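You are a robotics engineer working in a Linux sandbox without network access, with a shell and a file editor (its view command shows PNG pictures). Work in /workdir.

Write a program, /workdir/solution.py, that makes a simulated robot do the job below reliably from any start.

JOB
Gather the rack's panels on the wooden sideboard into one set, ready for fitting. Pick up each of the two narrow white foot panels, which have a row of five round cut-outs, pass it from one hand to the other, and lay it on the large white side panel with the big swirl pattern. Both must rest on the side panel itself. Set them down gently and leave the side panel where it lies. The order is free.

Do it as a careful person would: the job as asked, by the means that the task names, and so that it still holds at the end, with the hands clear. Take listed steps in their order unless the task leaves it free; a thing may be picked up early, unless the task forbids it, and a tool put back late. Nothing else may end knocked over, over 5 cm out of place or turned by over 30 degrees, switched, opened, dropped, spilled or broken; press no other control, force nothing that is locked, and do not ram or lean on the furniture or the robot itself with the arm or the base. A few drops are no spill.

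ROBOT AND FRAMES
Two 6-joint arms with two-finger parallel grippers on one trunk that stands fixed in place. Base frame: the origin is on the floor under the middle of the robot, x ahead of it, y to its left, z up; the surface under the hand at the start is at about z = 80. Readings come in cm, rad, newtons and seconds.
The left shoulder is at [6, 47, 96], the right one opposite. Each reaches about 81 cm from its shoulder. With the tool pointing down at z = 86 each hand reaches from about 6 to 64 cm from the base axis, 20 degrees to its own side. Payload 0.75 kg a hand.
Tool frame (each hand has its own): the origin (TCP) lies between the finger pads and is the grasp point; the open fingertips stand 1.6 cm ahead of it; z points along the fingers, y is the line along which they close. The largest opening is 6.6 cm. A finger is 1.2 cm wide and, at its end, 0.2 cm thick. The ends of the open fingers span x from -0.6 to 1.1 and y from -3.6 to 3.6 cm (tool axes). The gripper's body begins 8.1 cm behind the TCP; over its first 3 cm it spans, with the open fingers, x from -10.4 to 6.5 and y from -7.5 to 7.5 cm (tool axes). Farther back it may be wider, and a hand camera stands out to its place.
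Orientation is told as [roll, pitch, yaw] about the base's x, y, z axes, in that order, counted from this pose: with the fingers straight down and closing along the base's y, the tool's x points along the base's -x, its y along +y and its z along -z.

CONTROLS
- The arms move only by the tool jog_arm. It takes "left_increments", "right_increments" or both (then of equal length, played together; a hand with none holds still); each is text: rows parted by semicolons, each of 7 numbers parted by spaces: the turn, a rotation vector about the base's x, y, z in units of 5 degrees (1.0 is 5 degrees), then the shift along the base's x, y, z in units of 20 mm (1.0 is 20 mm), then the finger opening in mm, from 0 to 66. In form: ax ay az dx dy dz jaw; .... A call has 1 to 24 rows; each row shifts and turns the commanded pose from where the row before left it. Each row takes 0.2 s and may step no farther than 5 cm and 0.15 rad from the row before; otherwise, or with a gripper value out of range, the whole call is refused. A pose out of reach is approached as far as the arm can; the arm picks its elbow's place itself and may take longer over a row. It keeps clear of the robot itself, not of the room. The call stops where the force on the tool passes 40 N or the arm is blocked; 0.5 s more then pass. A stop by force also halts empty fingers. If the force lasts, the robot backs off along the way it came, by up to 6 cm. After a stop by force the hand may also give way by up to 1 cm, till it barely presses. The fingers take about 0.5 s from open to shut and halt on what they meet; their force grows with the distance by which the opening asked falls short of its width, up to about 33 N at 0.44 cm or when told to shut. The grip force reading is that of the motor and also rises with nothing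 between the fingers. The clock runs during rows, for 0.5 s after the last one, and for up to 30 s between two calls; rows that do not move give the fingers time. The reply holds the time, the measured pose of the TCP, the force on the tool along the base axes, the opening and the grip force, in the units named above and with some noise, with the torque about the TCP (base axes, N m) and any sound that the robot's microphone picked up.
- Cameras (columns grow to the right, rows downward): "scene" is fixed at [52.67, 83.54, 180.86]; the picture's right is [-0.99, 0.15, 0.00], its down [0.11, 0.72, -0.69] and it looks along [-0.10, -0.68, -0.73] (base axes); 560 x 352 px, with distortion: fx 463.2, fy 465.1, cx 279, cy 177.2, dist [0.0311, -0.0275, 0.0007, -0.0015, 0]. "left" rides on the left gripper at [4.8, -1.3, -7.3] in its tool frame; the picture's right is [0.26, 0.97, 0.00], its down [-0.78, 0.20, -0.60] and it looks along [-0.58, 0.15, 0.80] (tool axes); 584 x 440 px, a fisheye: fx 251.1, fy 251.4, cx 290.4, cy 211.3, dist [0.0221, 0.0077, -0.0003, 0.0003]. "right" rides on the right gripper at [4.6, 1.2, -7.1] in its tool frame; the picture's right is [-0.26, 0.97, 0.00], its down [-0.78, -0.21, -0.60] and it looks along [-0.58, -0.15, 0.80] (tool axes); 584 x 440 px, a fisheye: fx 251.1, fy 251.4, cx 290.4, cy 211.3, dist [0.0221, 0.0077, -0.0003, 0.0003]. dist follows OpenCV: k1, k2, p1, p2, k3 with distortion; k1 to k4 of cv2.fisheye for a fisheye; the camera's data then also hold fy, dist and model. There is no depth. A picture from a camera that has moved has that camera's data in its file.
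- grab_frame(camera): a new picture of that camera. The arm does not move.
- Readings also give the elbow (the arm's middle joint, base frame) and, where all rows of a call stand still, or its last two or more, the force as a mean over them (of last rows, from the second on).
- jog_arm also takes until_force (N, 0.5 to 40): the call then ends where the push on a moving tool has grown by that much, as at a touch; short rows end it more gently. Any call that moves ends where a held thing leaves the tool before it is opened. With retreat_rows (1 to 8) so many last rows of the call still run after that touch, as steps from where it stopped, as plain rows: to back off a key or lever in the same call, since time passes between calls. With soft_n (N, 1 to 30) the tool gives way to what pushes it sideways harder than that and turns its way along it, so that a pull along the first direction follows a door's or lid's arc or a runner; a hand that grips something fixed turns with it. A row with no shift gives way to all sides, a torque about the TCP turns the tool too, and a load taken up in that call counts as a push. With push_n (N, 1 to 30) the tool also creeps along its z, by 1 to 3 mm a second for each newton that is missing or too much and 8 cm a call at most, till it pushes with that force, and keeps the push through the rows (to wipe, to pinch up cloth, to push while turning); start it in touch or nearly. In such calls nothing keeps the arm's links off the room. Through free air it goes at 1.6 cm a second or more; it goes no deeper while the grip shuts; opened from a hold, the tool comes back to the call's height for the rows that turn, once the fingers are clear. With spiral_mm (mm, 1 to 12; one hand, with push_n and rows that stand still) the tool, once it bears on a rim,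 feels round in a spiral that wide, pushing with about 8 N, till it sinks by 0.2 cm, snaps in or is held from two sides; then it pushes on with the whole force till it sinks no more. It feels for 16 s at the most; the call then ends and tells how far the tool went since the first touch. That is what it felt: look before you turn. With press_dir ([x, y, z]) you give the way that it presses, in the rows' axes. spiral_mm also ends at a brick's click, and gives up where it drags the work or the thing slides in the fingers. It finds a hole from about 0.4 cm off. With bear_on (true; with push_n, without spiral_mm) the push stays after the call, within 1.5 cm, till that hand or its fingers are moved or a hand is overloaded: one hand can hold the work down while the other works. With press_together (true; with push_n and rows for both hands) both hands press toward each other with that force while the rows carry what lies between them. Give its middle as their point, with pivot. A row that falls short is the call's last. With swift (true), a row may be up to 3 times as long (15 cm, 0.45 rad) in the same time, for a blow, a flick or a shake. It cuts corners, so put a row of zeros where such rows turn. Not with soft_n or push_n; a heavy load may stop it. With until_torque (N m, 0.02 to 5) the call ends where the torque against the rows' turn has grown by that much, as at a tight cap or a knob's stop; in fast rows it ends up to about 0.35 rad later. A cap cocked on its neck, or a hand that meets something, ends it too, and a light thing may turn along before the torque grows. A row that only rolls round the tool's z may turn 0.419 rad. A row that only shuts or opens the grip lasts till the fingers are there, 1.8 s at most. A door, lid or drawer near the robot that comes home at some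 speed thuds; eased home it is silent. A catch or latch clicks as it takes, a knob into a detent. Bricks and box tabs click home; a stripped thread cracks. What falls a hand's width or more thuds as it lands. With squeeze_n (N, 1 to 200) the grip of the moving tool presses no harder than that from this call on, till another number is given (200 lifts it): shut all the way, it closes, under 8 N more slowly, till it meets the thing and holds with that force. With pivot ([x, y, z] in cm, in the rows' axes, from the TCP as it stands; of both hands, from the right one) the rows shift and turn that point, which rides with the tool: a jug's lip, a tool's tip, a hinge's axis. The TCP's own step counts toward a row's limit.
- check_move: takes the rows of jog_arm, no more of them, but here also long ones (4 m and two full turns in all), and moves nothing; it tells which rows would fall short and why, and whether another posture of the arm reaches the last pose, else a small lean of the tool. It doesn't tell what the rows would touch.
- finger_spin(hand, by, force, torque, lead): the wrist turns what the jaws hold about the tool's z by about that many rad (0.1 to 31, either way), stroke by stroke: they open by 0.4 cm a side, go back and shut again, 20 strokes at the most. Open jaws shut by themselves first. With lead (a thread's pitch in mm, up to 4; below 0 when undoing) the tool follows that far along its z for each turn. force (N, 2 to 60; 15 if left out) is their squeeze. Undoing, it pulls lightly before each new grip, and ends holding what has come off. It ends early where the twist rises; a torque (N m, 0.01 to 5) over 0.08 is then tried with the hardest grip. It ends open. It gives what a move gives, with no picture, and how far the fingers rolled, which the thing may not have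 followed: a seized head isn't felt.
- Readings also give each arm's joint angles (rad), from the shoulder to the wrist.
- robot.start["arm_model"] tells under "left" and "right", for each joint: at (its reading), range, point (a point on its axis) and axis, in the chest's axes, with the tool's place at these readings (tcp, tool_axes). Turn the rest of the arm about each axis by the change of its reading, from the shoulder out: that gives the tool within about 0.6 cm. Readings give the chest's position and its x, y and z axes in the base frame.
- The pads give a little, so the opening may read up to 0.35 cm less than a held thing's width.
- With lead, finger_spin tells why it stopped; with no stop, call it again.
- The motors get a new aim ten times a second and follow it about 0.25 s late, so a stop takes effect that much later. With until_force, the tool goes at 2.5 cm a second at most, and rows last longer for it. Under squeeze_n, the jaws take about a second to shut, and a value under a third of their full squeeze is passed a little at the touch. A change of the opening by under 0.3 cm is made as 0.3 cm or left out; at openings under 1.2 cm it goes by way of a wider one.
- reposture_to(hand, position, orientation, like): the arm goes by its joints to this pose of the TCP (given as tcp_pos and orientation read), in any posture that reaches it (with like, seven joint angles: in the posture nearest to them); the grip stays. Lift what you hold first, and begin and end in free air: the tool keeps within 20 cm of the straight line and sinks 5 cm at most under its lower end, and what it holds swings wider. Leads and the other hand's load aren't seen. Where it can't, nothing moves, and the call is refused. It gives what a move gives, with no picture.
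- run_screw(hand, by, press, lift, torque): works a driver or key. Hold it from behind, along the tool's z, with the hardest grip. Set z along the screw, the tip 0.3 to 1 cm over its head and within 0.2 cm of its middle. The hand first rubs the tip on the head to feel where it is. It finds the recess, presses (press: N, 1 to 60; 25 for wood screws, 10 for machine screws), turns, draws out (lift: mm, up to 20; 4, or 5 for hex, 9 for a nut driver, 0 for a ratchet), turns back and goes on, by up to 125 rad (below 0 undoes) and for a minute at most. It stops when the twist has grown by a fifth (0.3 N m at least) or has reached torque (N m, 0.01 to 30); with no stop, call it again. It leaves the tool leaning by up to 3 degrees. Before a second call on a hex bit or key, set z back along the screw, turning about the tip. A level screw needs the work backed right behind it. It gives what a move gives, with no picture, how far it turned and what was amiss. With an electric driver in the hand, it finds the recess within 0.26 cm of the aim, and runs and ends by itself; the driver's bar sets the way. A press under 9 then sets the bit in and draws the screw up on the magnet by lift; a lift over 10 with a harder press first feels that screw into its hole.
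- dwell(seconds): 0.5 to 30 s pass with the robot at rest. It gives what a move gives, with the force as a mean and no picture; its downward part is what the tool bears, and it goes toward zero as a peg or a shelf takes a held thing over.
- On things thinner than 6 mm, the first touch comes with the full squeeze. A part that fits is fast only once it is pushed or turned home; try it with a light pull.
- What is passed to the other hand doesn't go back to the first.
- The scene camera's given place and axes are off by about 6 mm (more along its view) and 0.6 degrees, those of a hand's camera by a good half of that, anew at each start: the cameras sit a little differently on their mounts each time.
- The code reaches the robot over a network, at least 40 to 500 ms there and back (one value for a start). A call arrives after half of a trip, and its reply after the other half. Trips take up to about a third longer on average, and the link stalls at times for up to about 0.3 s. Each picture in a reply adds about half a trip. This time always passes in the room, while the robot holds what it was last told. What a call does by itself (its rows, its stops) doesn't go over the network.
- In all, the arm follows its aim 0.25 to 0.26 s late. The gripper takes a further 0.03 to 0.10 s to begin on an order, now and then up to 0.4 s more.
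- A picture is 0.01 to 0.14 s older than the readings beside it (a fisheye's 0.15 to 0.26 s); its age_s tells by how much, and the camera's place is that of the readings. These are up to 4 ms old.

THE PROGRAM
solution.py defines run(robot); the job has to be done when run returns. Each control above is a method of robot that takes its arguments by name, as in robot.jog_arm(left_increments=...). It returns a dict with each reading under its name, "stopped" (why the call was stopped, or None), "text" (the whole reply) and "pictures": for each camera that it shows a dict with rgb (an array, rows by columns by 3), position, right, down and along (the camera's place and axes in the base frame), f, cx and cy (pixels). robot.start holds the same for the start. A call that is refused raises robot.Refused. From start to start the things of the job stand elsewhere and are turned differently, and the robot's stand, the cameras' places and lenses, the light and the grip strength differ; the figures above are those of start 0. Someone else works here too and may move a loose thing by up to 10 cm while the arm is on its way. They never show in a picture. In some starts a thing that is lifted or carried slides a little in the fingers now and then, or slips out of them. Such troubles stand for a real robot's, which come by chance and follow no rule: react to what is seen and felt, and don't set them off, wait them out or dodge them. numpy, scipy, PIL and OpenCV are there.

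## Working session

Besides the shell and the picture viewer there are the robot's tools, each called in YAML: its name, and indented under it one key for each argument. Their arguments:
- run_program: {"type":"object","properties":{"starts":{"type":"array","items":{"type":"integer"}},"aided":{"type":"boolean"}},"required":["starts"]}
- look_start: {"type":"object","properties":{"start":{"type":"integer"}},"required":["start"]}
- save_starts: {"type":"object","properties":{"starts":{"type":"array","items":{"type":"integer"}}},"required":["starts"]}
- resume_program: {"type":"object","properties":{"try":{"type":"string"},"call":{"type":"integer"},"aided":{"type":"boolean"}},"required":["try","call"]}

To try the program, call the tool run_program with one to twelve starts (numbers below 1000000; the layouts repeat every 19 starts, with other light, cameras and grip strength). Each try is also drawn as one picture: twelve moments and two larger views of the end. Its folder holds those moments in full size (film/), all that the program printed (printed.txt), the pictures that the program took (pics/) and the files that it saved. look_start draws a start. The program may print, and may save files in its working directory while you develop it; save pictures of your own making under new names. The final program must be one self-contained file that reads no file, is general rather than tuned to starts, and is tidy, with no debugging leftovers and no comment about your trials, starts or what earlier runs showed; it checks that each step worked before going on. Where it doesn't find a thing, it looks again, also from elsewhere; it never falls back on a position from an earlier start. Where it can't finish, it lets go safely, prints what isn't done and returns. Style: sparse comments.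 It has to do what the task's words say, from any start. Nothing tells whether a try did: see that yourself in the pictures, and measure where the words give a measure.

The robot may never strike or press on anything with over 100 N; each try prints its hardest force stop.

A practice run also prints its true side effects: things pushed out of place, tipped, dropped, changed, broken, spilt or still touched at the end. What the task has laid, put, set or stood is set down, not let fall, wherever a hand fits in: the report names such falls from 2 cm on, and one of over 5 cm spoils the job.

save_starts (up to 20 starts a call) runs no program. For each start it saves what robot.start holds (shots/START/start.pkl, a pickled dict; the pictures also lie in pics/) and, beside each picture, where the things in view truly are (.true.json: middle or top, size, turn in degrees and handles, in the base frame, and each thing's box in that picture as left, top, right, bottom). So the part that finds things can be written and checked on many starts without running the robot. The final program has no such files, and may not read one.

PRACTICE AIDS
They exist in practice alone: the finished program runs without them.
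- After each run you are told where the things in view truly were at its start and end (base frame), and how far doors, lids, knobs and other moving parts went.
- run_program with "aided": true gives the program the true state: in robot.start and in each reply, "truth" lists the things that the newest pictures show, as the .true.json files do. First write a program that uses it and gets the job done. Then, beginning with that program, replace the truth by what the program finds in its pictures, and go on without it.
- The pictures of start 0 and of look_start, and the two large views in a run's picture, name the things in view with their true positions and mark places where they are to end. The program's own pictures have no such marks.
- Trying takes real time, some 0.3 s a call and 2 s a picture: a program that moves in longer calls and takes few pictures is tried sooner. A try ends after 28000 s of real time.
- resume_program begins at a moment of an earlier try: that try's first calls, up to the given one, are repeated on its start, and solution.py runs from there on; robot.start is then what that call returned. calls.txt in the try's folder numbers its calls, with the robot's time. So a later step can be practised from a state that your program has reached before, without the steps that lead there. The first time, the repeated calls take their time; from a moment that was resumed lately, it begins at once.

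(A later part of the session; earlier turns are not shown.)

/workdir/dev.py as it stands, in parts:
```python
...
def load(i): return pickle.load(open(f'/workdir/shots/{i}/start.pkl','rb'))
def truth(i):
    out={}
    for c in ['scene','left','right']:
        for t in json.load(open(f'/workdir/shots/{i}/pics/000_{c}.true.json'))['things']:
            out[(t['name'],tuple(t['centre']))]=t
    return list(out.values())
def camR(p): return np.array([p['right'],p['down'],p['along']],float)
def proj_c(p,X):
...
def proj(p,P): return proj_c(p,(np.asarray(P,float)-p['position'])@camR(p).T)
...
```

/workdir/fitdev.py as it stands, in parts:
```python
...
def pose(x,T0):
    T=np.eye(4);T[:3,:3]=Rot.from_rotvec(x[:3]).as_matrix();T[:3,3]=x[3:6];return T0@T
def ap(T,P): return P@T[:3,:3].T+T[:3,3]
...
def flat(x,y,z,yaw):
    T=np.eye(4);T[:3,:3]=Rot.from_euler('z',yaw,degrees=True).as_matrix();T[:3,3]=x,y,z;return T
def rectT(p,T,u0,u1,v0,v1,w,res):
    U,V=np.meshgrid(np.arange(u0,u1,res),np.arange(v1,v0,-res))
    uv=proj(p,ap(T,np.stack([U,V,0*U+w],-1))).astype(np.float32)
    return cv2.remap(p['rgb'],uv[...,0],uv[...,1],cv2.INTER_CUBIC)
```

View /workdir/tmp/m0.png

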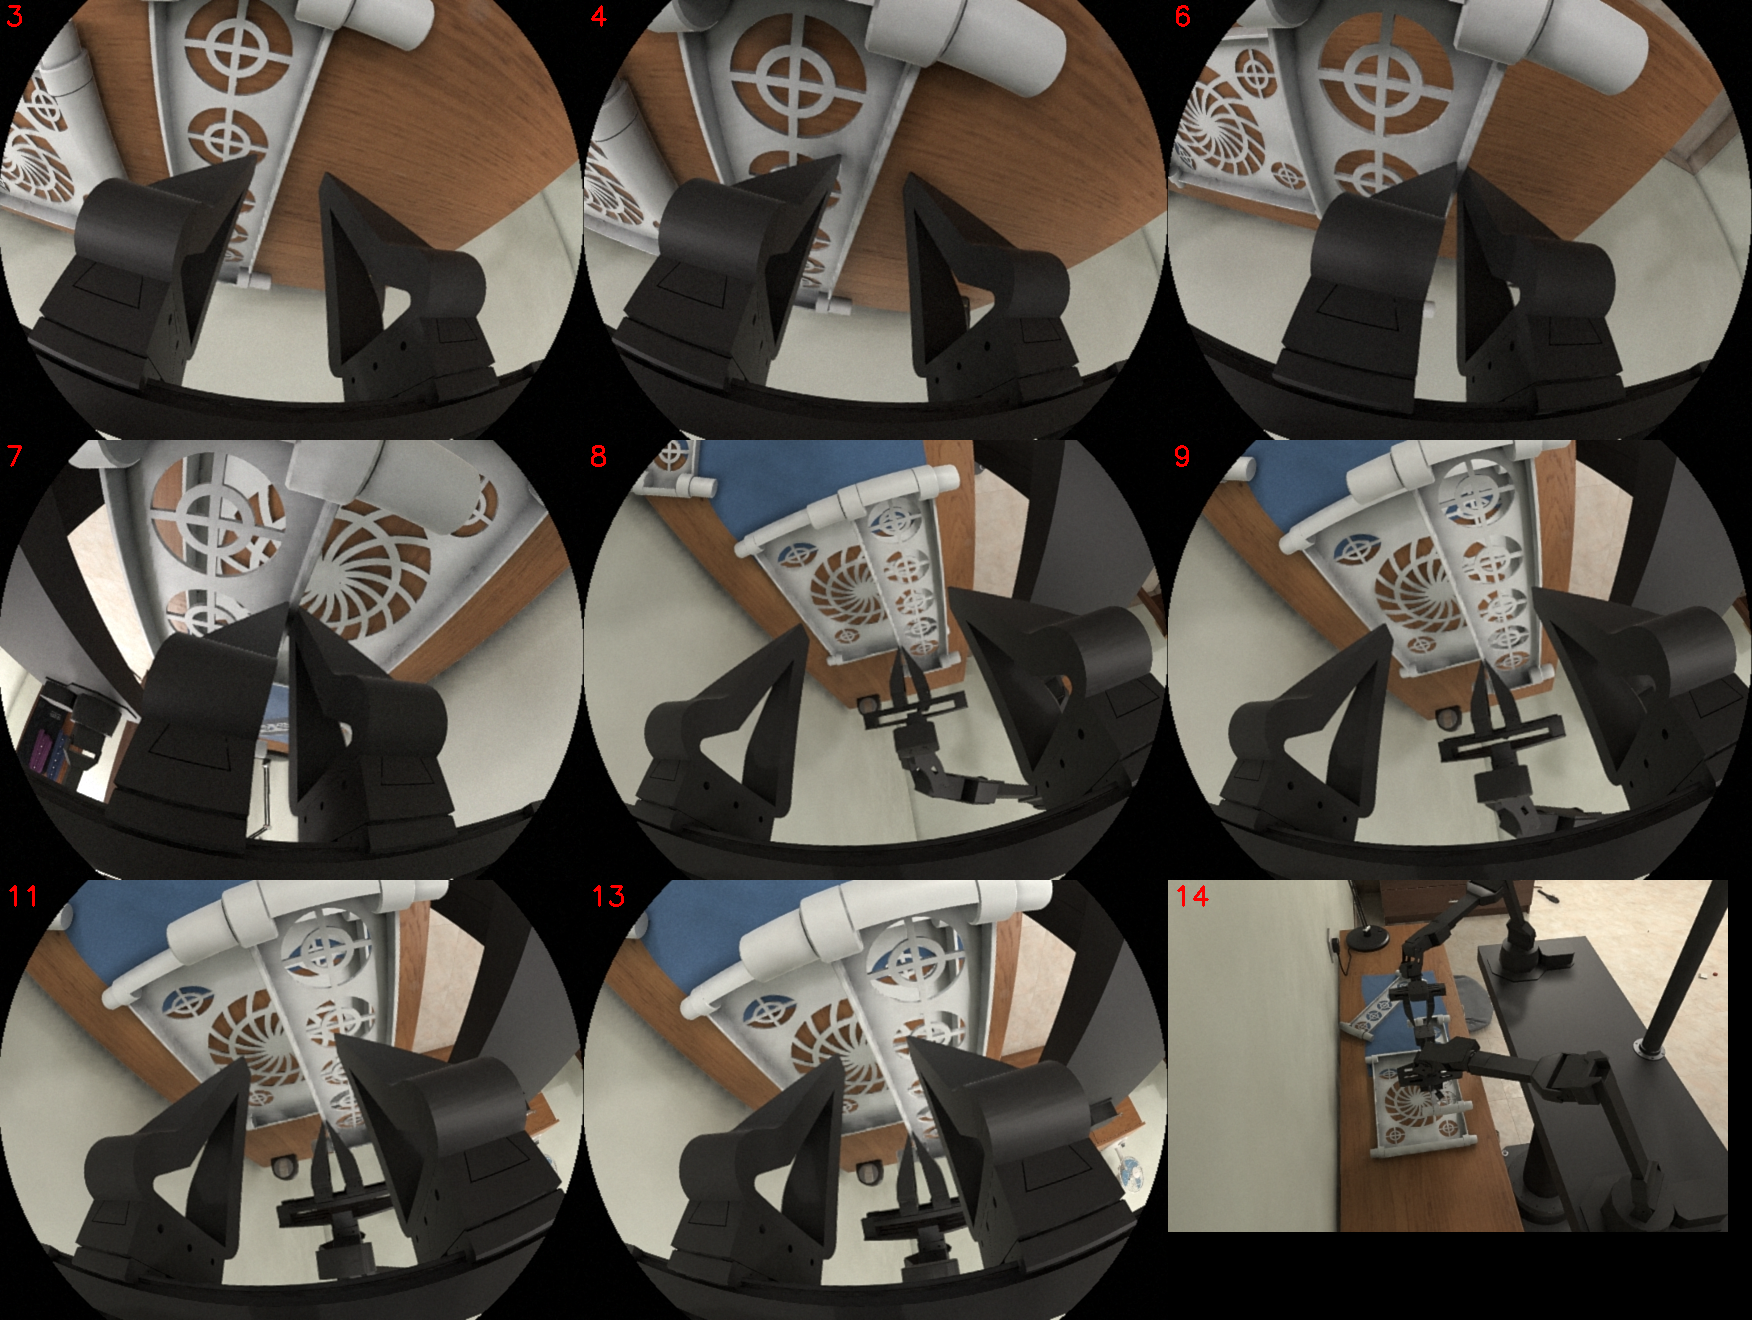

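```bash
cd /workdir && python3 -W ignore -c "
from fitdev import *
log=pickle.load(open('runs/002_start0/log.pkl','rb'))
P=[list(r['pictures'].values())[0] for r in log]
Ts=pickle.load(open('tmp/Ts.pkl','rb'))
ims=[]
for i in [7,8]:
    T=Ts[i]@flat(0,-25.5,0.1,0)
    im=rectT(P[i],T,-15,15,-19,19,0,1/32)
    for x in range(-14,15,2): cv2.line(im,((x+15)*32,0),((x+15)*32,1300),(255,255,0) if x else (255,0,0),1)
    for y in range(-18,19,2): cv2.line(im,(0,(19-y)*32),(1000,(19-y)*32),(255,255,0) if y else (255,0,0),1)
    ims.append(im)
cv2.imwrite('tmp/a.png',np.hstack(ims)[:,:,::-1])
"

```

```text
(no output)
```

View /workdir/tmp/a.png

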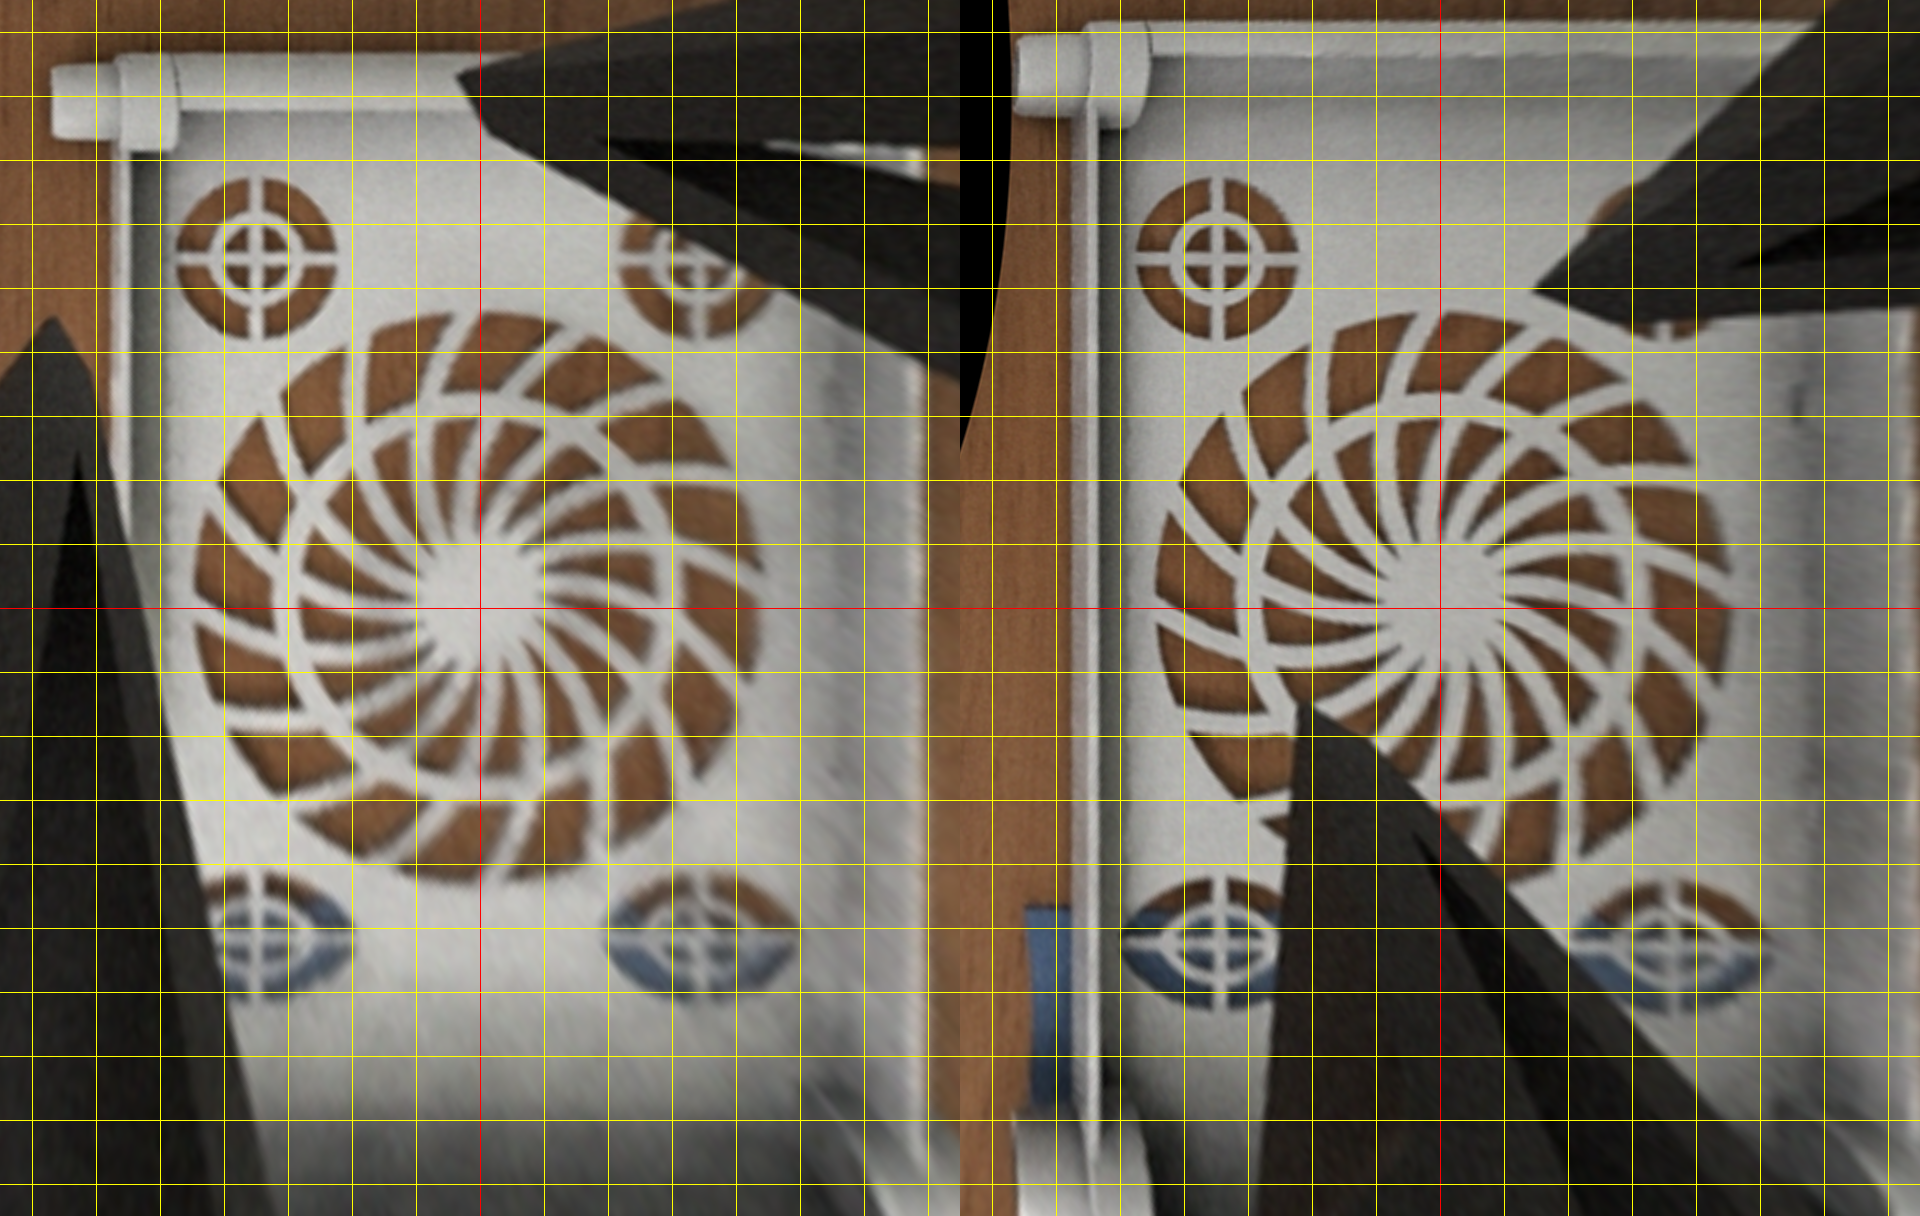

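```bash
cd /workdir && cat > tmp/fs.py <<'EOF'
import sys; sys.path.insert(0,'/workdir')
from fitdev import *
log=pickle.load(open('runs/002_start0/log.pkl','rb'))
P=[list(r['pictures'].values())[0] for r in log]
Ts=pickle.load(open('tmp/Ts.pkl','rb'))
T=Ts[7]@flat(-0.05,-25.2,0.1,0)
th,r=np.meshgrid(np.radians(np.arange(0,360,0.25)),np.arange(0,10,0.025))
uv=proj(P[7],ap(T,np.stack([r*np.cos(th),r*np.sin(th),0*r],-1))).astype(np.float32)
cv2.imwrite('tmp/a.png',cv2.remap(P[7]['rgb'],uv[...,0],uv[...,1],cv2.INTER_CUBIC)[:,:,::-1])
def sd(u,v,q):
    R,r1,r0,th0,c,c2,w,cx,cy,ey,ea,eb=q
    r=np.hypot(u,v)+1e-6; a=np.arctan2(v,u)
    ph=(a-th0-c*r-c2*r*r+np.pi/16)%(np.pi/8)-np.pi/16
    arm=abs(ph)*r/np.hypot(1,r*(c+2*c2*r))-w/2
    d=np.minimum(np.minimum(R-r,np.maximum(r-r1,r0-r)),arm)
    def small(a,b,sa,sb):
        rr=np.hypot(a/sa,b/sb)
        return np.minimum(np.minimum(2.535-rr,np.maximum(rr-1.52,1.04-rr)),np.minimum(abs(a),abs(b))-0.22)
    return np.maximum(d,np.maximum(small(abs(u)-cx,v-cy,1,1),small(abs(u)-cx,v-ey,ea,eb)))
U,V=np.meshgrid(np.arange(-10,10,0.12),np.arange(-13.4,13.4,0.12));U=U.ravel();V=V.ravel()
def run(i,T,q,free,scales=(0.4,0.2,0.1)):
    p=P[i];g=p['rgb'].min(2).astype(float);mx=p['rgb'].max(2)
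    X=np.c_[U,V,0*U];uv=proj(p,ap(T,X))
    ok=(uv[:,0]>2)&(uv[:,1]>2)&(uv[:,0]<580)&(uv[:,1]<436)
    ok&=map_coordinates(cv2.dilate(((mx<75)&(mx-g<18)).astype(np.uint8),np.ones((9,9))),uv.T[::-1],order=0)==0
    z=np.r_[np.zeros(6),q]
    for s in scales:
        gs=gaussian_filter(g,(s-0.09)*8)
        def res(y):
            zz=z.copy();zz[free]=y
            t=np.tanh(sd(U[ok],V[ok],zz[6:])/s);a=map_coordinates(gs,proj(p,ap(pose(zz,T),X[ok])).T[::-1],order=1,mode='nearest')
            return (a-a.mean())/a.std()+(t-t.mean())/t.std()
        r=least_squares(res,z[free],x_scale=np.r_[[.02]*3,[.2]*3,.1,.1,.1,.02,.005,.0005,.05,.1,.1,.1,.02,.02][free],max_nfev=30);z[free]=r.x
    return pose(z,T),z[6:],np.sqrt(np.mean(r.fun**2))
q=np.array([8.95,6.35,5.6,0,-0.08,0,0.6,6.95,10.6,-10.6,1.2,0.82])
g=P[7]['rgb'].min(2).astype(float);a=map_coordinates(g,proj(P[7],ap(T,np.c_[U,V,0*U])).T[::-1],order=1)
best=max((np.corrcoef(-np.tanh(sd(U,V,np.r_[q[:3],t,c,q[5:]])/0.2),a)[0,1],t,c) for t in np.arange(0,0.39,0.03) for c in np.arange(-0.2,0.2,0.01));print(best)
q[3:5]=best[1:]
T,q,e=run(7,T,q,[0,1,2,3,4,5,6,7,8,9,10,11,12,13,15,16,17]);print(q.round(4),e,ap(np.linalg.inv(Ts[7]),T[:3,3]))
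rel=np.linalg.inv(Ts[7])@T;out={}
for i in [0,7,8,9]:
    Ti,qq,e=run(i,Ts[i]@rel,q,[0,1,2,3,4,5,6,7,8,9,10,11,12,13,15,16,17]);print(i,qq.round(3),round(e,2),ap(np.linalg.inv(Ts[i]),Ti[:3,3]).round(2))
    out[i]=Ti
for i in [13,15]:
    out[i],qq,e=run(i,flat(48,4.5,80,0),q,[0,1,2,3,4,5],(0.8,0.4,0.2,0.1));print(i,e,out[i][:3,3])
for i,Ti in out.items():
    c=ap(np.linalg.inv(Ti),P[i]['position']);u=np.arange(-17,17,0.005)
    Uu,Vv=np.meshgrid(u,np.arange(4,6,0.1) if i<12 else np.arange(-6,-4,0.1))
    uv=proj(P[i],ap(Ti,np.stack([Uu,Vv,0*Uu],-1))).astype(np.float32)
    im=cv2.remap(P[i]['rgb'],uv[...,0],uv[...,1],cv2.INTER_CUBIC).mean(0)
    d=np.gradient(gaussian_filter(im[:,2],8))*200
    print(i,c.round(2),[(round(float(u[k]),2),int(d[k])) for k in range(1,len(u)-1) if abs(u[k])>9.6 and abs(d[k])>60 and abs(d[k])>=np.abs(d[max(0,k-15):k+15]).max()])
EOF
python3 -W ignore tmp/fs.py
```

```text
(np.float64(0.8005137144074251), np.float64(0.36), np.float64(-0.0799999999999999))
[  8.9809   6.4919   5.6251   0.393   -0.0838   0.       0.7111   7.0384
  10.6    -10.6655   1.1779   0.7981] 0.3274747154272364 [  0.06508704 -25.33321521  -0.10350439]
0 [  9.064   6.542   5.682   0.405  -0.082  -0.      0.717   7.25   10.6
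 -10.728   1.261   0.8  ] 0.27 [  0.28 -25.55  -0.79]
7 [  8.985   6.495   5.628   0.393  -0.084   0.      0.711   7.045  10.6
 -10.669   1.18    0.798] 0.33 [  0.07 -25.34  -0.12]
8 [  9.13    6.602   5.708   0.416  -0.084   0.      0.742   7.37   10.6
 -10.77    1.29    0.794] 0.26 [  0.29 -25.34  -0.15]
9 [  9.085   6.575   5.687   0.419  -0.085   0.      0.75    7.332  10.6
 -10.786   1.23    0.854] 0.32 [  0.2  -25.49  -0.12]
13 nan [48.   4.5 80. ]
15 0.3534159979079267 [49.23230269  5.14491775 79.06726601]
0 [-14.04  23.82  28.92] [(-16.97, 73), (-11.76, 468), (-11.28, -573), (-10.98, 70), (-9.99, 167)]
7 [-14.19  19.22  22.04] [(-11.63, 525), (-11.01, -498), (-9.83, 178), (14.12, -241)]
8 [-15.87   7.41  18.55] [(-15.36, 97), (-15.04, 98), (-11.89, 374), (-11.39, 286), (-11.05, -659), (-10.85, 73), (-10.64, 72), (-10.1, 175), (15.01, -197)]
9 [-15.82  16.78  13.38] [(-11.86, 417), (-11.14, 294), (-10.8, -554), (-10.03, 177)]
13 [ -3.93 -49.46  15.1 ] [(-14.77, -105), (13.12, 67)]
15 [-16.28 -10.88  15.64] [(-14.67, 187), (-11.64, 491), (-11.25, 67), (-10.92, 386), (-10.59, -808), (-10.18, 66), (-9.89, 246), (15.66, -149)]
```

```bash
cd /workdir && cat > tmp/lamp.py <<'EOF'
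import sys; sys.path.insert(0,'/workdir')
from dev import *
G=np.stack(np.meshgrid(np.arange(-30,22,1.),np.arange(-100,-45,1.),np.arange(84,140,1.),indexing='ij'),-1)
bright=np.zeros(G.shape[:3]);seen=np.zeros(G.shape[:3])
for i in range(19):
    d=load(i); s=[t for t in truth(i) if 'side panel' in t['name']][0]['centre']; p=d['pictures']['scene']
    X=(G+[s[0],s[1],0]-p['position'])@camR(p).T
    uv=proj_c(p,X); ok=(X[...,2]>5)&(np.hypot(X[...,0],X[...,1])<1.3*X[...,2])&(uv[...,0]>0)&(uv[...,1]>0)&(uv[...,0]<559)&(uv[...,1]<351)
    rgb=cv2.GaussianBlur(p['rgb'],(0,0),0.7).astype(int); mx=rgb.max(2); mn=rgb.min(2)
    free=((mx>120)|(mx-mn>22)).astype(np.uint8)
    u=np.clip(uv.round().astype(int),0,[559,351])
    bright+=ok&(free[u[...,1],u[...,0]]>0); seen+=ok
occ=(bright<=0)&(seen>=4)
for z in range(88,136,3):
    m=occ[:,:,z-84]
    if m.any():
        P=G[:,:,z-84][m]; print(z,len(P),'x',P[:,0].min(),P[:,0].max(),'y',P[:,1].min(),P[:,1].max())
top=occ[:,:,10:].any(2); side=occ.any(0).T[::-1]
cv2.imwrite('tmp/a.png',cv2.resize(np.vstack([top,side]).astype(np.uint8)*255,None,fx=7,fy=7,interpolation=0))
EOF
python3 tmp/lamp.py
```

```text
88 54 x -19.0 12.0 y -86.0 -67.0
91 6 x -17.0 6.0 y -100.0 -69.0
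94 6 x -28.0 -7.0 y -98.0 -75.0
97 28 x -30.0 -5.0 y -100.0 -88.0
100 60 x -30.0 -5.0 y -100.0 -84.0
103 128 x -28.0 1.0 y -100.0 -82.0
106 142 x -28.0 0.0 y -97.0 -57.0
109 117 x -29.0 -1.0 y -88.0 -55.0
112 33 x -28.0 -5.0 y -75.0 -53.0
115 143 x -30.0 -2.0 y -76.0 -54.0
118 120 x -30.0 -3.0 y -77.0 -46.0
121 7 x -13.0 -5.0 y -69.0 -68.0
124 19 x -27.0 -4.0 y -71.0 -54.0
127 14 x -30.0 -14.0 y -71.0 -50.0
130 8 x -29.0 -14.0 y -71.0 -51.0
133 1 x -14.0 -14.0 y -71.0 -71.0/workdir/tmp/lamp.py:11: RuntimeWarning: invalid value encountered in cast
  u=np.clip(uv.round().astype(int),0,[559,351])
```

```bash
cd /workdir && python3 -c "
from dev import *
ims=[]
for i,box in [(1,(250,0,390,100)),(9,(230,0,370,100)),(12,(270,0,410,100)),(2,(200,252,340,352)),(4,(180,245,320,345)),(17,(70,195,280,345))]:
    d=load(i);p=d['pictures']['scene'];s=[t for t in truth(i) if 'side panel' in t['name']][0]['centre']
    k=560/(box[2]-box[0])
    im=cv2.resize(p['rgb'][box[1]:box[3],box[0]:box[2]],(560,400),interpolation=cv2.INTER_CUBIC)
    im=((im/255.)**0.6*255).astype(np.uint8)
    for c,r in [((-9.5,-71,112),8),((-7,-72.4,124),3.2)]:
        a=np.arange(0,6.28,0.2)
        for uv in proj(p,np.c_[s[0]+c[0]+r*np.cos(a),s[1]+c[1]+r*np.sin(a),0*a+c[2]]):
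            cv2.circle(im,tuple(((uv-box[:2])*k).astype(int)),2,(255,0,0),-1)
    ims.append(im)
cv2.imwrite('tmp/a.png',np.vstack([np.hstack(ims[:3]),np.hstack(ims[3:])])[:,:,::-1])
"
```

```text
(no output)
```

View /workdir/tmp/a.png

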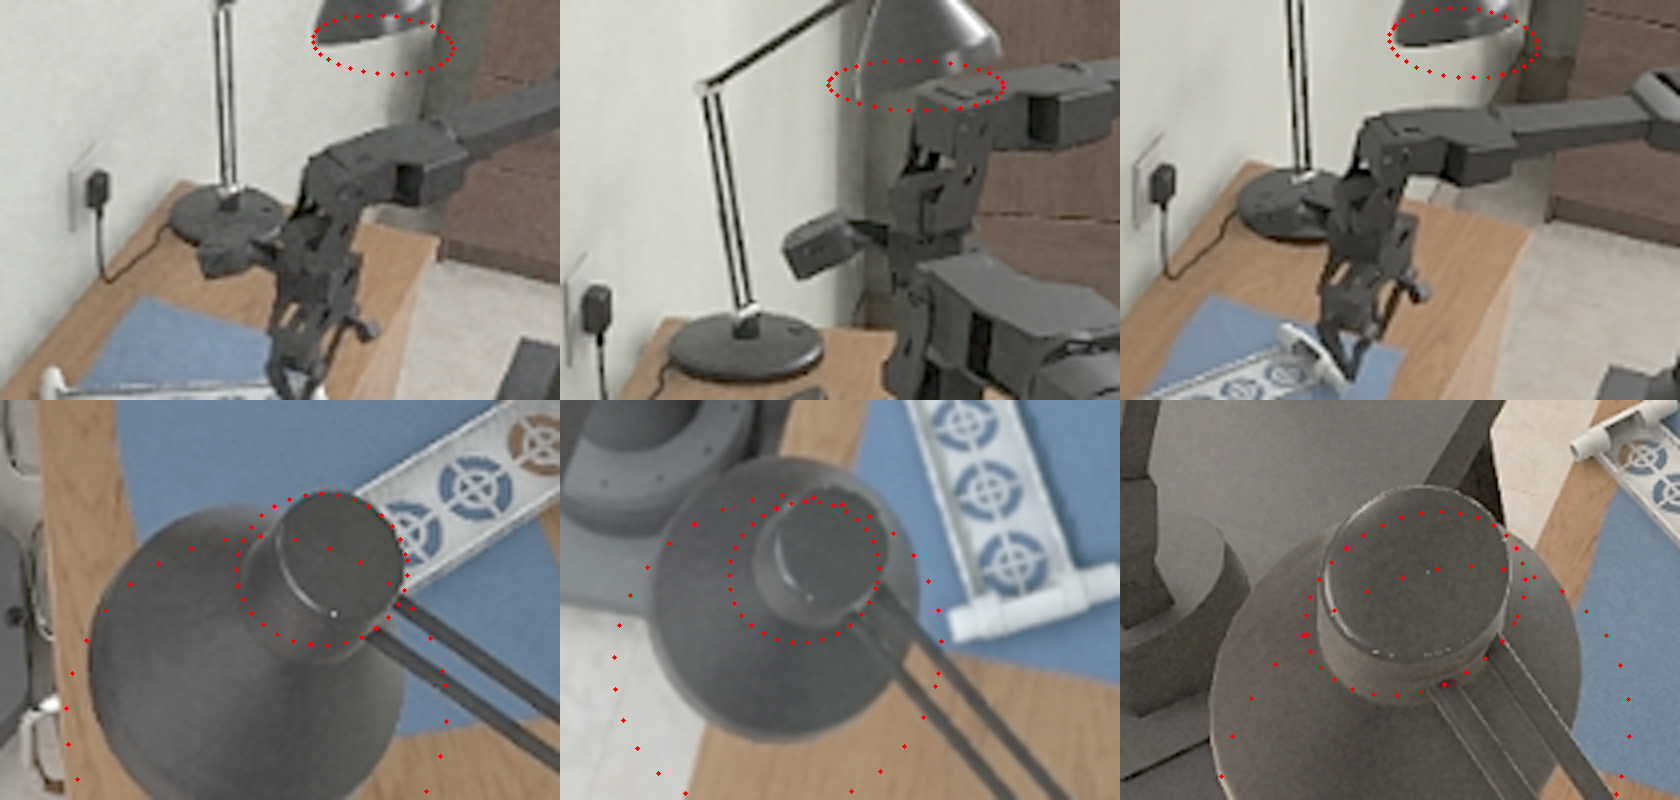

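```bash
cd /workdir && mkdir -p src && cat > src/a_geom.py <<'EOF'
"""Pass both foot panels from hand to hand and lay them across the rims of the side panel.

Lengths are in cm. Poses are 4 x 4 matrices. A panel's frame lies in the middle of its floor,
z up; x runs along a foot panel, and from rim to rim on the side panel.
"""
import cv2
import numpy as np
from numpy.linalg import inv, norm
from scipy.ndimage import map_coordinates
from scipy.spatial.transform import Rotation

TABLE_Z = 80.0
FLOOR = 0.25                    # a panel's floor above what it lies on
FOOT_RIM, FOOT_RIM_TOP = 3.65, 1.0
SIDE_RIM, SIDE_RIM_TOP = 11.55, 1.95
PITCH = 6.0                     # between a foot panel's cut-outs
TIP = 1.6                       # fingertips ahead of the TCP
DOWN = np.diag([-1.0, 1.0, -1.0])


def pose(position=(0, 0, 0), axes=np.eye(3)):
    T = np.eye(4)
    T[:3, :3], T[:3, 3] = axes, position
    return T


def turn(vector):
    return Rotation.from_rotvec(vector).as_matrix()


def turn_of(axes):
    return Rotation.from_matrix(axes).as_rotvec()


def flat(x, y, z, yaw=0.0):
    return pose((x, y, z), turn([0, 0, yaw]))


def shifted(T, by):
    return pose(T[:3, 3] + by, T[:3, :3])


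def apply(T, points):
    return np.asarray(points, float) @ T[:3, :3].T + T[:3, 3]


def yaw_of(T):
    return np.arctan2(T[1, 0], T[0, 0])


def tilt_of(T):
    return np.arccos(np.clip(T[2, 2], -1, 1))


def gap(A, B):
    return norm(A[:2, 3] - B[:2, 3])


def facing(T, direction):
    """The same panel pose, turned end for end if need be to point along the direction."""
    return T if T[:3, 0] @ direction >= 0 else T @ flat(0, 0, 0, np.pi)


def blend(A, B, share):
    axes = turn(share * turn_of(B[:3, :3] @ A[:3, :3].T)) @ A[:3, :3]
    return pose(A[:3, 3] + share * (B[:3, 3] - A[:3, 3]), axes)


EOF
cat > src/b_vision.py <<'EOF'
# ---------------------------------------------------------------- panel models

def wheel(x, y, wide=1.0, tall=1.0):
    """Depth inside the holes of one round cut-out; negative on the plastic."""
    r = np.hypot(x / wide, y / tall)
    rings = np.minimum(2.535 - r, np.maximum(r - 1.52, 1.04 - r))
    return np.minimum(rings, np.minimum(abs(x), abs(y)) - 0.22)


def swirl(x, y):
    r = np.hypot(x, y)
    phase = (np.arctan2(y, x) + 0.0835 * r + np.pi / 16 - 0.01) % (np.pi / 8) - np.pi / 16
    arms = abs(phase) * r / np.hypot(1, 0.0835 * r) - 0.35
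    return np.minimum(np.minimum(9.0 - r, np.maximum(r - 6.5, 5.63 - r)), arms)


def foot_holes(x, y):
    return wheel(x - PITCH * np.clip(np.round(x / PITCH), -2, 2), y)


def side_holes(x, y):
    return np.maximum.reduce([swirl(x, y), wheel(abs(x) - 7.25, y - 10.6),
                              wheel(abs(x) - 7.25, y + 10.65, 1.25, 0.8)])


def outline(holes, spacing):
    """Points on the holes' edges, with normals that point into the holes."""
    axis = np.arange(-15, 15, 0.025)
    contours, _ = cv2.findContours((holes(*np.meshgrid(axis, axis)) > 0).astype(np.uint8),
                                   cv2.RETR_LIST, cv2.CHAIN_APPROX_NONE)
    x, y = axis[np.vstack(contours)[::int(spacing / 0.028), 0]].T
    e = 0.08
    slope = np.c_[holes(x + e, y) - holes(x - e, y), holes(x, y + e) - holes(x, y - e), 0 * x] / (2 * e)
    size = norm(slope, axis=1)
    smooth = size > 0.78
    normals = slope[smooth] / size[smooth, None]
    points = np.c_[x, y, 0 * x][smooth] - normals * holes(x, y)[smooth, None]
    return points, normals


class Model:
    """A panel as edge points, and as round marks (kind, x, y) by which it is first found."""

    def __init__(self, holes, spacing, marks, across, rim, top, half_turn):
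        points, normals = outline(holes, spacing)
        out, along = np.eye(3)[across], np.eye(3)[1 - across]
        run = np.outer(np.arange(-13, 13.1, 2 * spacing), along) + [0, 0, top]
        for middle in (-rim, rim):
            for side in (-1, 1):
                points = np.vstack([points, run + out * (middle + 0.15 * side)])
                normals = np.vstack([normals, np.tile(side * out, (len(run), 1))])
        self.points, self.normals = points, normals
        self.tangents = np.cross([0, 0, 1.0], normals)
        self.marks, self.half_turn = marks, half_turn


MARKS = {"wheel": outline(wheel, 0.1), "swirl": outline(swirl, 0.2)}
FOOT = Model(foot_holes, 0.25, [("wheel", PITCH * k, 0.0) for k in range(-2, 3)],
             1, FOOT_RIM, FOOT_RIM_TOP, True)
SIDE = Model(side_holes, 0.4, [("swirl", 0.0, 0.0), ("wheel", -7.25, 10.6), ("wheel", 7.25, 10.6)],
             0, SIDE_RIM, SIDE_RIM_TOP, False)


def mark_kernel(kind, step):
    """A mark's edge directions, as doubled angles, averaged over all its turns."""
    points, normals = MARKS[kind]
    radius = norm(points, axis=1)
    slant = np.exp(2j * (np.arctan2(normals[:, 1], normals[:, 0]) - np.arctan2(points[:, 1], points[:, 0])))
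    radii = np.arange(0.5, radius.max() + 0.5, 0.05)
    profile = np.exp(-0.5 * ((radii[:, None] - radius) / 0.13) ** 2) @ slant / radii
    half = int(radii[-1] / step)
    x, y = np.meshgrid(*[np.arange(-half, half + 1) * step] * 2)
    kernel = np.interp(np.hypot(x, y), radii, profile, left=0, right=0) * np.exp(2j * np.arctan2(y, x))
    return kernel / abs(kernel).sum()


# ---------------------------------------------------------------- pictures

def camera_pose(picture):
    return pose(picture["position"], np.array([picture["right"], picture["down"], picture["along"]]).T)


def sample(image, uv):
    return map_coordinates(image, [uv[..., 1], uv[..., 0]], order=1, mode="constant")


class Fit:
    """A panel's pose in a picture: score sums the edges' support, quality is its mean."""

    def __init__(self, T, support):
        self.T, self.count = T, len(support)
        self.score = float(np.sum(support - 0.2))
        self.quality = float(np.mean(support)) if len(support) else 0.0


class View:
    def __init__(self, picture, offset=(0, 0, 0)):
        self.picture = picture
        self.camera = shifted(camera_pose(picture), offset)
        self.fisheye = picture["model"] == "fisheye"
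        rgb = cv2.GaussianBlur(np.asarray(picture["rgb"], np.float32), (0, 0), 0.8 if self.fisheye else 0.5)
        self.bright, white = rgb.max(2), rgb.min(2)
        level = np.percentile(white, 92)
        robot = (self.bright < 0.42 * level) & (self.bright - white < 0.22 * self.bright + 3)
        robot = cv2.morphologyEx(robot.astype(np.uint8), cv2.MORPH_OPEN, np.ones((5, 5)))
        self.clear = (cv2.dilate(robot, np.ones((7, 7))) == 0).astype(np.float32)
        self.gy, self.gx = np.gradient(white)
        self.noise = max(0.008 * level, 2.0 * np.median(np.hypot(self.gx, self.gy)[self.clear > 0]))

    def project(self, points):
        p, k = self.picture, self.picture["dist"]
        x, y, z = np.moveaxis((points - self.camera[:3, 3]) @ self.camera[:3, :3], -1, 0)
        r = np.hypot(x, y) + 1e-9
        angle = np.arctan2(r, z)
        if self.fisheye:
            a2 = np.minimum(angle, 1.5) ** 2
            scale = angle * (1 + a2 * (k[0] + a2 * (k[1] + a2 * (k[2] + a2 * k[3])))) / r
            u, v = x * scale, y * scale
        else:
            t = np.tan(np.minimum(angle, 0.95))
            x, y, t2 = x * t / r, y * t / r, t * t
            scale = 1 + t2 * (k[0] + t2 * (k[1] + t2 * k[4]))
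            u = x * scale + 2 * k[2] * x * y + k[3] * (t2 + 2 * x * x)
            v = y * scale + 2 * k[3] * x * y + k[2] * (t2 + 2 * y * y)
        return np.stack([p["f"] * u + p["cx"], p["fy"] * v + p["cy"]], -1)

    def edges(self, model, T):
        """The model's edge points that show: index, pixel, normal in the picture, pixels per cm."""
        uv = self.project(apply(T, model.points))
        along = self.project(apply(T, model.points + 0.05 * model.tangents)) - uv
        out = (self.project(apply(T, model.points + 0.05 * model.normals)) - uv) / 0.05
        normal = along[:, ::-1] * [1, -1] / (norm(along, axis=1, keepdims=True) + 1e-9)
        zoom = np.sum(normal * out, 1)
        shown = np.flatnonzero((sample(self.clear, uv) > 0.9) & (abs(zoom) > 1.2))
        return shown, uv[shown], (normal * np.sign(zoom)[:, None])[shown], abs(zoom[shown])

    def slopes(self, uv, normal):
        gx, gy = sample(self.gx, uv), sample(self.gy, uv)
        return gx * normal[..., 0] + gy * normal[..., 1], gy * normal[..., 0] - gx * normal[..., 1]

    def judge(self, model, T):
        _, uv, normal, _ = self.edges(model, T)
        across, along = self.slopes(uv, normal)
        support = (across ** 2 - along ** 2) / (across ** 2 + along ** 2 + self.noise ** 2)
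        return Fit(T, np.where((across > 0) & (support > 0), 0.6 * support, support))

    def solve(self, T, guess, points, residual, weight, slack):
        """One Gauss-Newton step, held to the guess by the slack in height and tilt."""
        pivot = pose(points.mean(0))

        def moved(x):
            return T @ pivot @ pose(x[3:], turn(x[:3])) @ inv(pivot)

        def errors(x):
            M = moved(x)
            off = inv(guess @ pivot) @ M @ pivot
            held = np.r_[turn_of(off[:3, :3]) / [slack[1], slack[1], 0.3], off[:3, 3] / [5, 5, slack[0]]]
            return np.r_[weight * residual(self.project(apply(M, points))), held]

        now = errors(np.zeros(6))
        jacobian = np.stack([(errors(1e-4 * e) - now) / 1e-4 for e in np.eye(6)], 1)
        return moved(-np.linalg.lstsq(jacobian, now, rcond=None)[0])

    def refine(self, model, T, guess, slack):
        for reach in (0.45, 0.35, 0.28, 0.22, 0.16, 0.12, 0.1):
            shown, uv, normal, zoom = self.edges(model, T)
            if len(shown) < 40:
                break
            spread = np.maximum(reach * zoom, 1.0)
            offsets = np.linspace(-1.5, 1.5, 19) * spread[:, None]
            across, along = self.slopes(uv[:, None] + offsets[..., None] * normal[:, None], normal[:, None])
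            size = np.maximum(abs(across) - 0.7 * abs(along), 0)
            left, middle, right = size[:, :-2], size[:, 1:-1], size[:, 2:]
            merit = middle / (middle + 2 * self.noise) * ((middle >= left) & (middle > right))
            merit *= np.where(across[:, 1:-1] < 0, 1, 0.55) * np.exp(-0.5 * np.linspace(-4 / 3, 4 / 3, 17) ** 2)
            best = np.arange(len(shown)), merit.argmax(1)
            bend = np.maximum(2 * middle[best] - left[best] - right[best], 1e-6)
            found = offsets[:, 1:-1][best] + np.clip(0.5 * (right[best] - left[best]) / bend, -1, 1) * spread / 6
            target = uv + found[:, None] * normal
            weight = 0.3 * merit[best] / np.sqrt(1 + (2 * found / spread) ** 2)
            T = self.solve(T, guess, model.points[shown], lambda q: np.sum((q - target) * normal, 1), weight, slack)
        return self.judge(model, T)

    def mark_maps(self, kinds, plane, half, step):
        """How well each kind of mark fits at each cell of a grid on the plane."""
        x, y = np.meshgrid(*[np.arange(-h, h, step) for h in half])
        uv = self.project(apply(plane, np.stack([x, y, 0 * x], -1))).astype(np.float32)
        gx, gy = (cv2.remap(g * self.clear, uv, None, cv2.INTER_LINEAR) for g in (self.gx, self.gy))
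        dy, dx = np.gradient(uv, axis=(0, 1))
        slope = gx * dx[..., 0] + gy * dx[..., 1] + 1j * (gx * dy[..., 0] + gy * dy[..., 1])
        power = gx ** 2 + gy ** 2
        field = slope ** 2 / (abs(slope) ** 2 + 1e-9) * power / (power + self.noise ** 2)
        maps = {}
        for kind in kinds:
            kernel = mark_kernel(kind, step)
            maps[kind] = sum(cv2.filter2D(np.float32(part(field)), -1, np.float32(part(kernel)),
                                          borderType=cv2.BORDER_CONSTANT) for part in (np.real, np.imag))
        return maps

    def layouts(self, model, plane, room, swing, most):
        """The likeliest placings of the model's marks about the plane's origin, as (worth, pose, pixels)."""
        distance = norm(plane[:3, 3] - self.camera[:3, 3])
        step = float(np.clip(distance / self.picture["f"], 0.08, 0.18))
        spots = np.array([m[1:] for m in model.marks])
        half = np.add(room, [15.5, 3.5 + 12 * np.sin(min(swing, 1.6))] if model is FOOT else 16.5)
        maps = self.mark_maps({m[0] for m in model.marks}, plane, half, step)
        near = 2 * int(0.55 / step) + 1
        spread = {kind: cv2.dilate(m, np.ones((near, near))) for kind, m in maps.items()}
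        swing = min(swing, np.pi / 2 if model.half_turn else np.pi)
        yaws, scales = (a.ravel() for a in np.meshgrid(np.arange(-swing, swing, 0.035), [0.92, 0.96, 1, 1.04, 1.08]))
        arms = (spots @ [1, 1j]) * (scales * np.exp(1j * yaws))[:, None]
        rows = []
        for k, (kind, _, _) in enumerate(model.marks):
            peaks = np.argwhere((maps[kind] == spread[kind]) & (maps[kind] > 0.1))
            for i, j in peaks[np.argsort(-maps[kind][tuple(peaks.T)])[:25]]:
                centres = (j * step - half[0]) + 1j * (i * step - half[1]) - arms[:, k]
                at = centres[:, None] + arms
                cells = np.stack([at.real + half[0], at.imag + half[1]], -1) / step
                worth = sum((sample(spread[m[0]], cells[:, n]) + 0.3 * sample(maps[m[0]], cells[:, n]))
                            * (3 if m[0] == "swirl" else 1) for n, m in enumerate(model.marks))
                worth[(abs(centres.real) > room[0]) | (abs(centres.imag) > room[1])] = 0
                best = worth.argmax()
                rows.append((worth[best], centres[best], yaws[best], cells[best]))
        kept = []
        for worth, centre, yaw, cells in sorted(rows, key=lambda row: -row[0]):
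            if worth < 0.15 or len(kept) == most:
                break
            if any(abs(centre - c) < 2 and abs(np.sin(yaw - a)) < 0.15 for _, c, a, _ in kept):
                continue
            seen = []
            for (kind, x, y), cell in zip(model.marks, cells):
                j, i = np.maximum(np.round(cell).astype(int) - near // 2, 0)
                patch = maps[kind][i:i + near, j:j + near]
                if patch.size and patch.max() > 0.12:
                    top = np.unravel_index(patch.argmax(), patch.shape)
                    spot = [(j + top[1]) * step - half[0], (i + top[0]) * step - half[1], 0]
                    seen.append([x, y, 0, *self.project(apply(plane, spot)), patch.max()])
            if seen:
                kept.append((worth, centre, yaw, np.array(seen)))
        return [(worth, plane @ flat(c.real, c.imag, 0, yaw), seen) for worth, c, yaw, seen in kept]

    def find(self, model, plane, room, swing=np.pi, heights=(0.0,), most=4):
        """Fits of the model, best first, whose middle is within room of the plane's origin."""
        slack = (1.5, 0.07) if self.fisheye else (0.05, 0.002)
        layouts = [row for h in heights for row in self.layouts(model, plane @ flat(0, 0, h), room, swing, most)]
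        fits = []
        for _, guess, seen in sorted(layouts, key=lambda row: -row[0])[:most + len(heights)]:
            T = guess
            for _ in range(2):
                T = self.solve(T, guess, seen[:, :3], lambda q: (q - seen[:, 3:5]).ravel(),
                               np.repeat(2 * seen[:, 5], 2), slack)
            fits.append(self.refine(model, T, guess, slack))
        return sorted(fits, key=lambda fit: -fit.score)


EOF
cat src/a_geom.py src/b_vision.py > vis.py
cat > tmp/t1.py <<'EOF'
import sys,time; sys.path.insert(0,'/workdir')
from vis import *
import dev
np.set_printoptions(suppress=True,precision=1,linewidth=200)
print(len(FOOT.points),len(SIDE.points))
for i in map(int,sys.argv[1:]):
    d=dev.load(i); tr=dev.truth(i)
    for c in ['scene','left','right']:
        t0=time.time(); v=View(d['pictures'][c]); out=[]
        y0={'scene':0,'left':25,'right':-20}[c]
        for m,name in ((FOOT,'foot'),(SIDE,'side')):
            ts=[t for t in tr if name+' panel' in t['name']]
            fits=v.find(m,flat(50,y0,80.25),(22,60 if c=='scene' else 35),heights=(0,) if c=='scene' else (-1.5,1.5))
            seen=[]
            for f in fits:
                t=min(ts,key=lambda t:norm(f.T[:2,3]-t['centre'][:2])); e=f.T[:3,3]-[*t['centre'][:2],80.25]
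                ye=(np.degrees(yaw_of(f.T))-t['yaw']+(90 if m is FOOT else 0)+90)%180-90
                if any(gap(f.T,s)<2 for s in seen): continue
                seen.append(f.T)
                if f.score>0 and (len(seen)<=(3 if m is FOOT else 2)): out.append('%s%s[%d q%.2f n%d %s y%.0f t%.0f]'%(name[0],'' if norm(e)<4 and abs(ye)<8 else '!!',f.score,f.quality,f.count,e,ye,np.degrees(tilt_of(f.T))))
        print(i,c[0],'%.1fs n%.1f'%(time.time()-t0,v.noise),' '.join(out))
EOF
python3 tmp/t1.py 0 1 2 3 4 5
```

```text
1099 1303
0 s 0.5s n2.5 f[573 q0.74 n1055 [ 0.7 -1.2 -0. ] y0 t0] f!![415 q0.65 n930 [-5.3 -1.2 -0. ] y0 t0] f!![397 q0.56 n1099 [ 6.7 -1.1 -0. ] y0 t0] s[539 q0.61 n1303 [ 0.9 -0.9 -0. ] y-1 t0]
0 l 0.7s n2.6 f[290 q0.58 n767 [-0.4 -0.3 -2.2] y-1 t1] f!![214 q0.43 n937 [-6.4 -0.2 -2.2] y-1 t1] f!![201 q0.55 n577 [ 5.5 -0.3 -2.2] y-1 t1]
0 r 0.9s n2.7 s[406 q0.80 n677 [ 1.  -0.4 -2. ] y2 t2]
1 s 0.5s n3.6 f[323 q0.49 n1099 [ 1.7 -0.4  0. ] y0 t0] f!![192 q0.38 n1099 [ 7.7 -0.4  0. ] y0 t0] f!![171 q0.36 n1098 [-4.4 -0.4  0. ] y0 t0] s[350 q0.47 n1303 [ 1.8 -0.3 -0. ] y-1 t0]
1 l 0.6s n1.5 s!![15 q0.23 n469 [-1.  16.8 -1.6] y-38 t0] s!![3 q0.21 n473 [-3.4 20.7  1.4] y18 t1]
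1 r 0.8s n2.9 f[339 q0.67 n729 [-0.2  1.1 -1.2] y1 t1] f!![208 q0.46 n807 [ 5.   4.1 -1.2] y0 t1] f!![187 q0.38 n1026 [10.2  7.  -1.1] y0 t1]
2 s 0.5s n1.8 f!![196 q0.46 n756 [ 4.8  2.9 -0. ] y0 t0] f[154 q0.39 n798 [-0.4 -0.4 -0. ] y-0 t0] f!![124 q0.33 n979 [10.2  5.5 -0. ] y0 t0] s[449 q0.54 n1303 [-0.4  0.1 -0. ] y-1 t0]
2 l 0.7s n3.2 f[280 q0.65 n628 [1.7 0.2 2.2] y1 t4] s[618 q0.81 n1016 [2.4 0.5 1. ] y-0 t4]
2 r 0.8s n3.4 s[317 q0.73 n595 [ 1.  -0.3 -1.1] y-1 t0] s!![38 q0.31 n351 [ 4.2 15.   0.8] y85 t3]
3 s 0.5s n3.5 f[240 q0.42 n1099 [ 0.3 -1.9  0. ] y0 t0] f!![140 q0.33 n1099 [ 6.3 -1.9  0. ] y0 t0] f!![81 q0.27 n1099 [-5.8 -1.9  0. ] y0 t0] s[223 q0.37 n1303 [ 0.4 -2.   0. ] y-0 t0]
3 l 0.6s n1.6 
3 r 0.7s n3.3 f[228 q0.75 n417 [2.5 1.2 2.1] y-0 t3] f!![146 q0.45 n576 [-2.7  4.6  2. ] y-0 t3] f!![128 q0.57 n347 [ 7.6 -2.1  2.4] y-0 t3] s[127 q0.37 n762 [3.1 0.9 1.9] y3 t1] s!![50 q0.26 n815 [ 5.9  1.  -1. ] y-1 t2]
4 s 0.5s n2.1 f[437 q0.60 n1099 [-0.7  1.  -0. ] y0 t0] f!![299 q0.47 n1099 [ 2.  -4.4 -0. ] y0 t0] f!![268 q0.44 n1099 [-3.5  6.3 -0. ] y0 t0] s[334 q0.46 n1303 [-0.6  1.4 -0. ] y-0 t0]
4 l 0.8s n3.4 s[504 q0.80 n842 [ 0.6  0.3 -0.2] y-2 t1]
4 r 0.7s n2.3 f!![107 q0.33 n812 [-4.9 10.3  1.3] y2 t1] f!![43 q0.24 n1018 [-7.9 15.6  1.3] y2 t1] f!![8 q0.21 n667 [ -9.8 -26.3   2.9] y-90 t1]
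5 s 0.5s n1.7 f[477 q0.65 n1062 [ 0.   1.1 -0. ] y0 t0] f!![328 q0.53 n1000 [-5.8  2.5 -0. ] y0 t0] f!![318 q0.49 n1099 [ 5.8 -0.3 -0. ] y0 t0] s[369 q0.52 n1136 [ 0.1  1.7 -0. ] y-1 t0]
5 l 0.8s n2.4 f[619 q0.77 n1090 [-0.  -2.2 -0.4] y-2 t1] f!![457 q0.62 n1088 [-6.  -2.  -0.5] y-2 t1] f!![404 q0.57 n1099 [ 6.  -2.4 -0.4] y-2 t1] s[342 q0.78 n588 [-0.8 -2.   0.2] y-2 t2]
5 r 1.0s n3.7 f[638 q0.83 n1018 [-0.1 -0.  -0.5] y-4 t2] f!![498 q0.71 n979 [-5.8  1.8 -0.6] y-4 t2] f!![428 q0.62 n1016 [ 5.6 -1.9 -0.3] y-4 t2] s[299 q0.70 n595 [ 2.2 -0.   0.3] y-5 t1]
```

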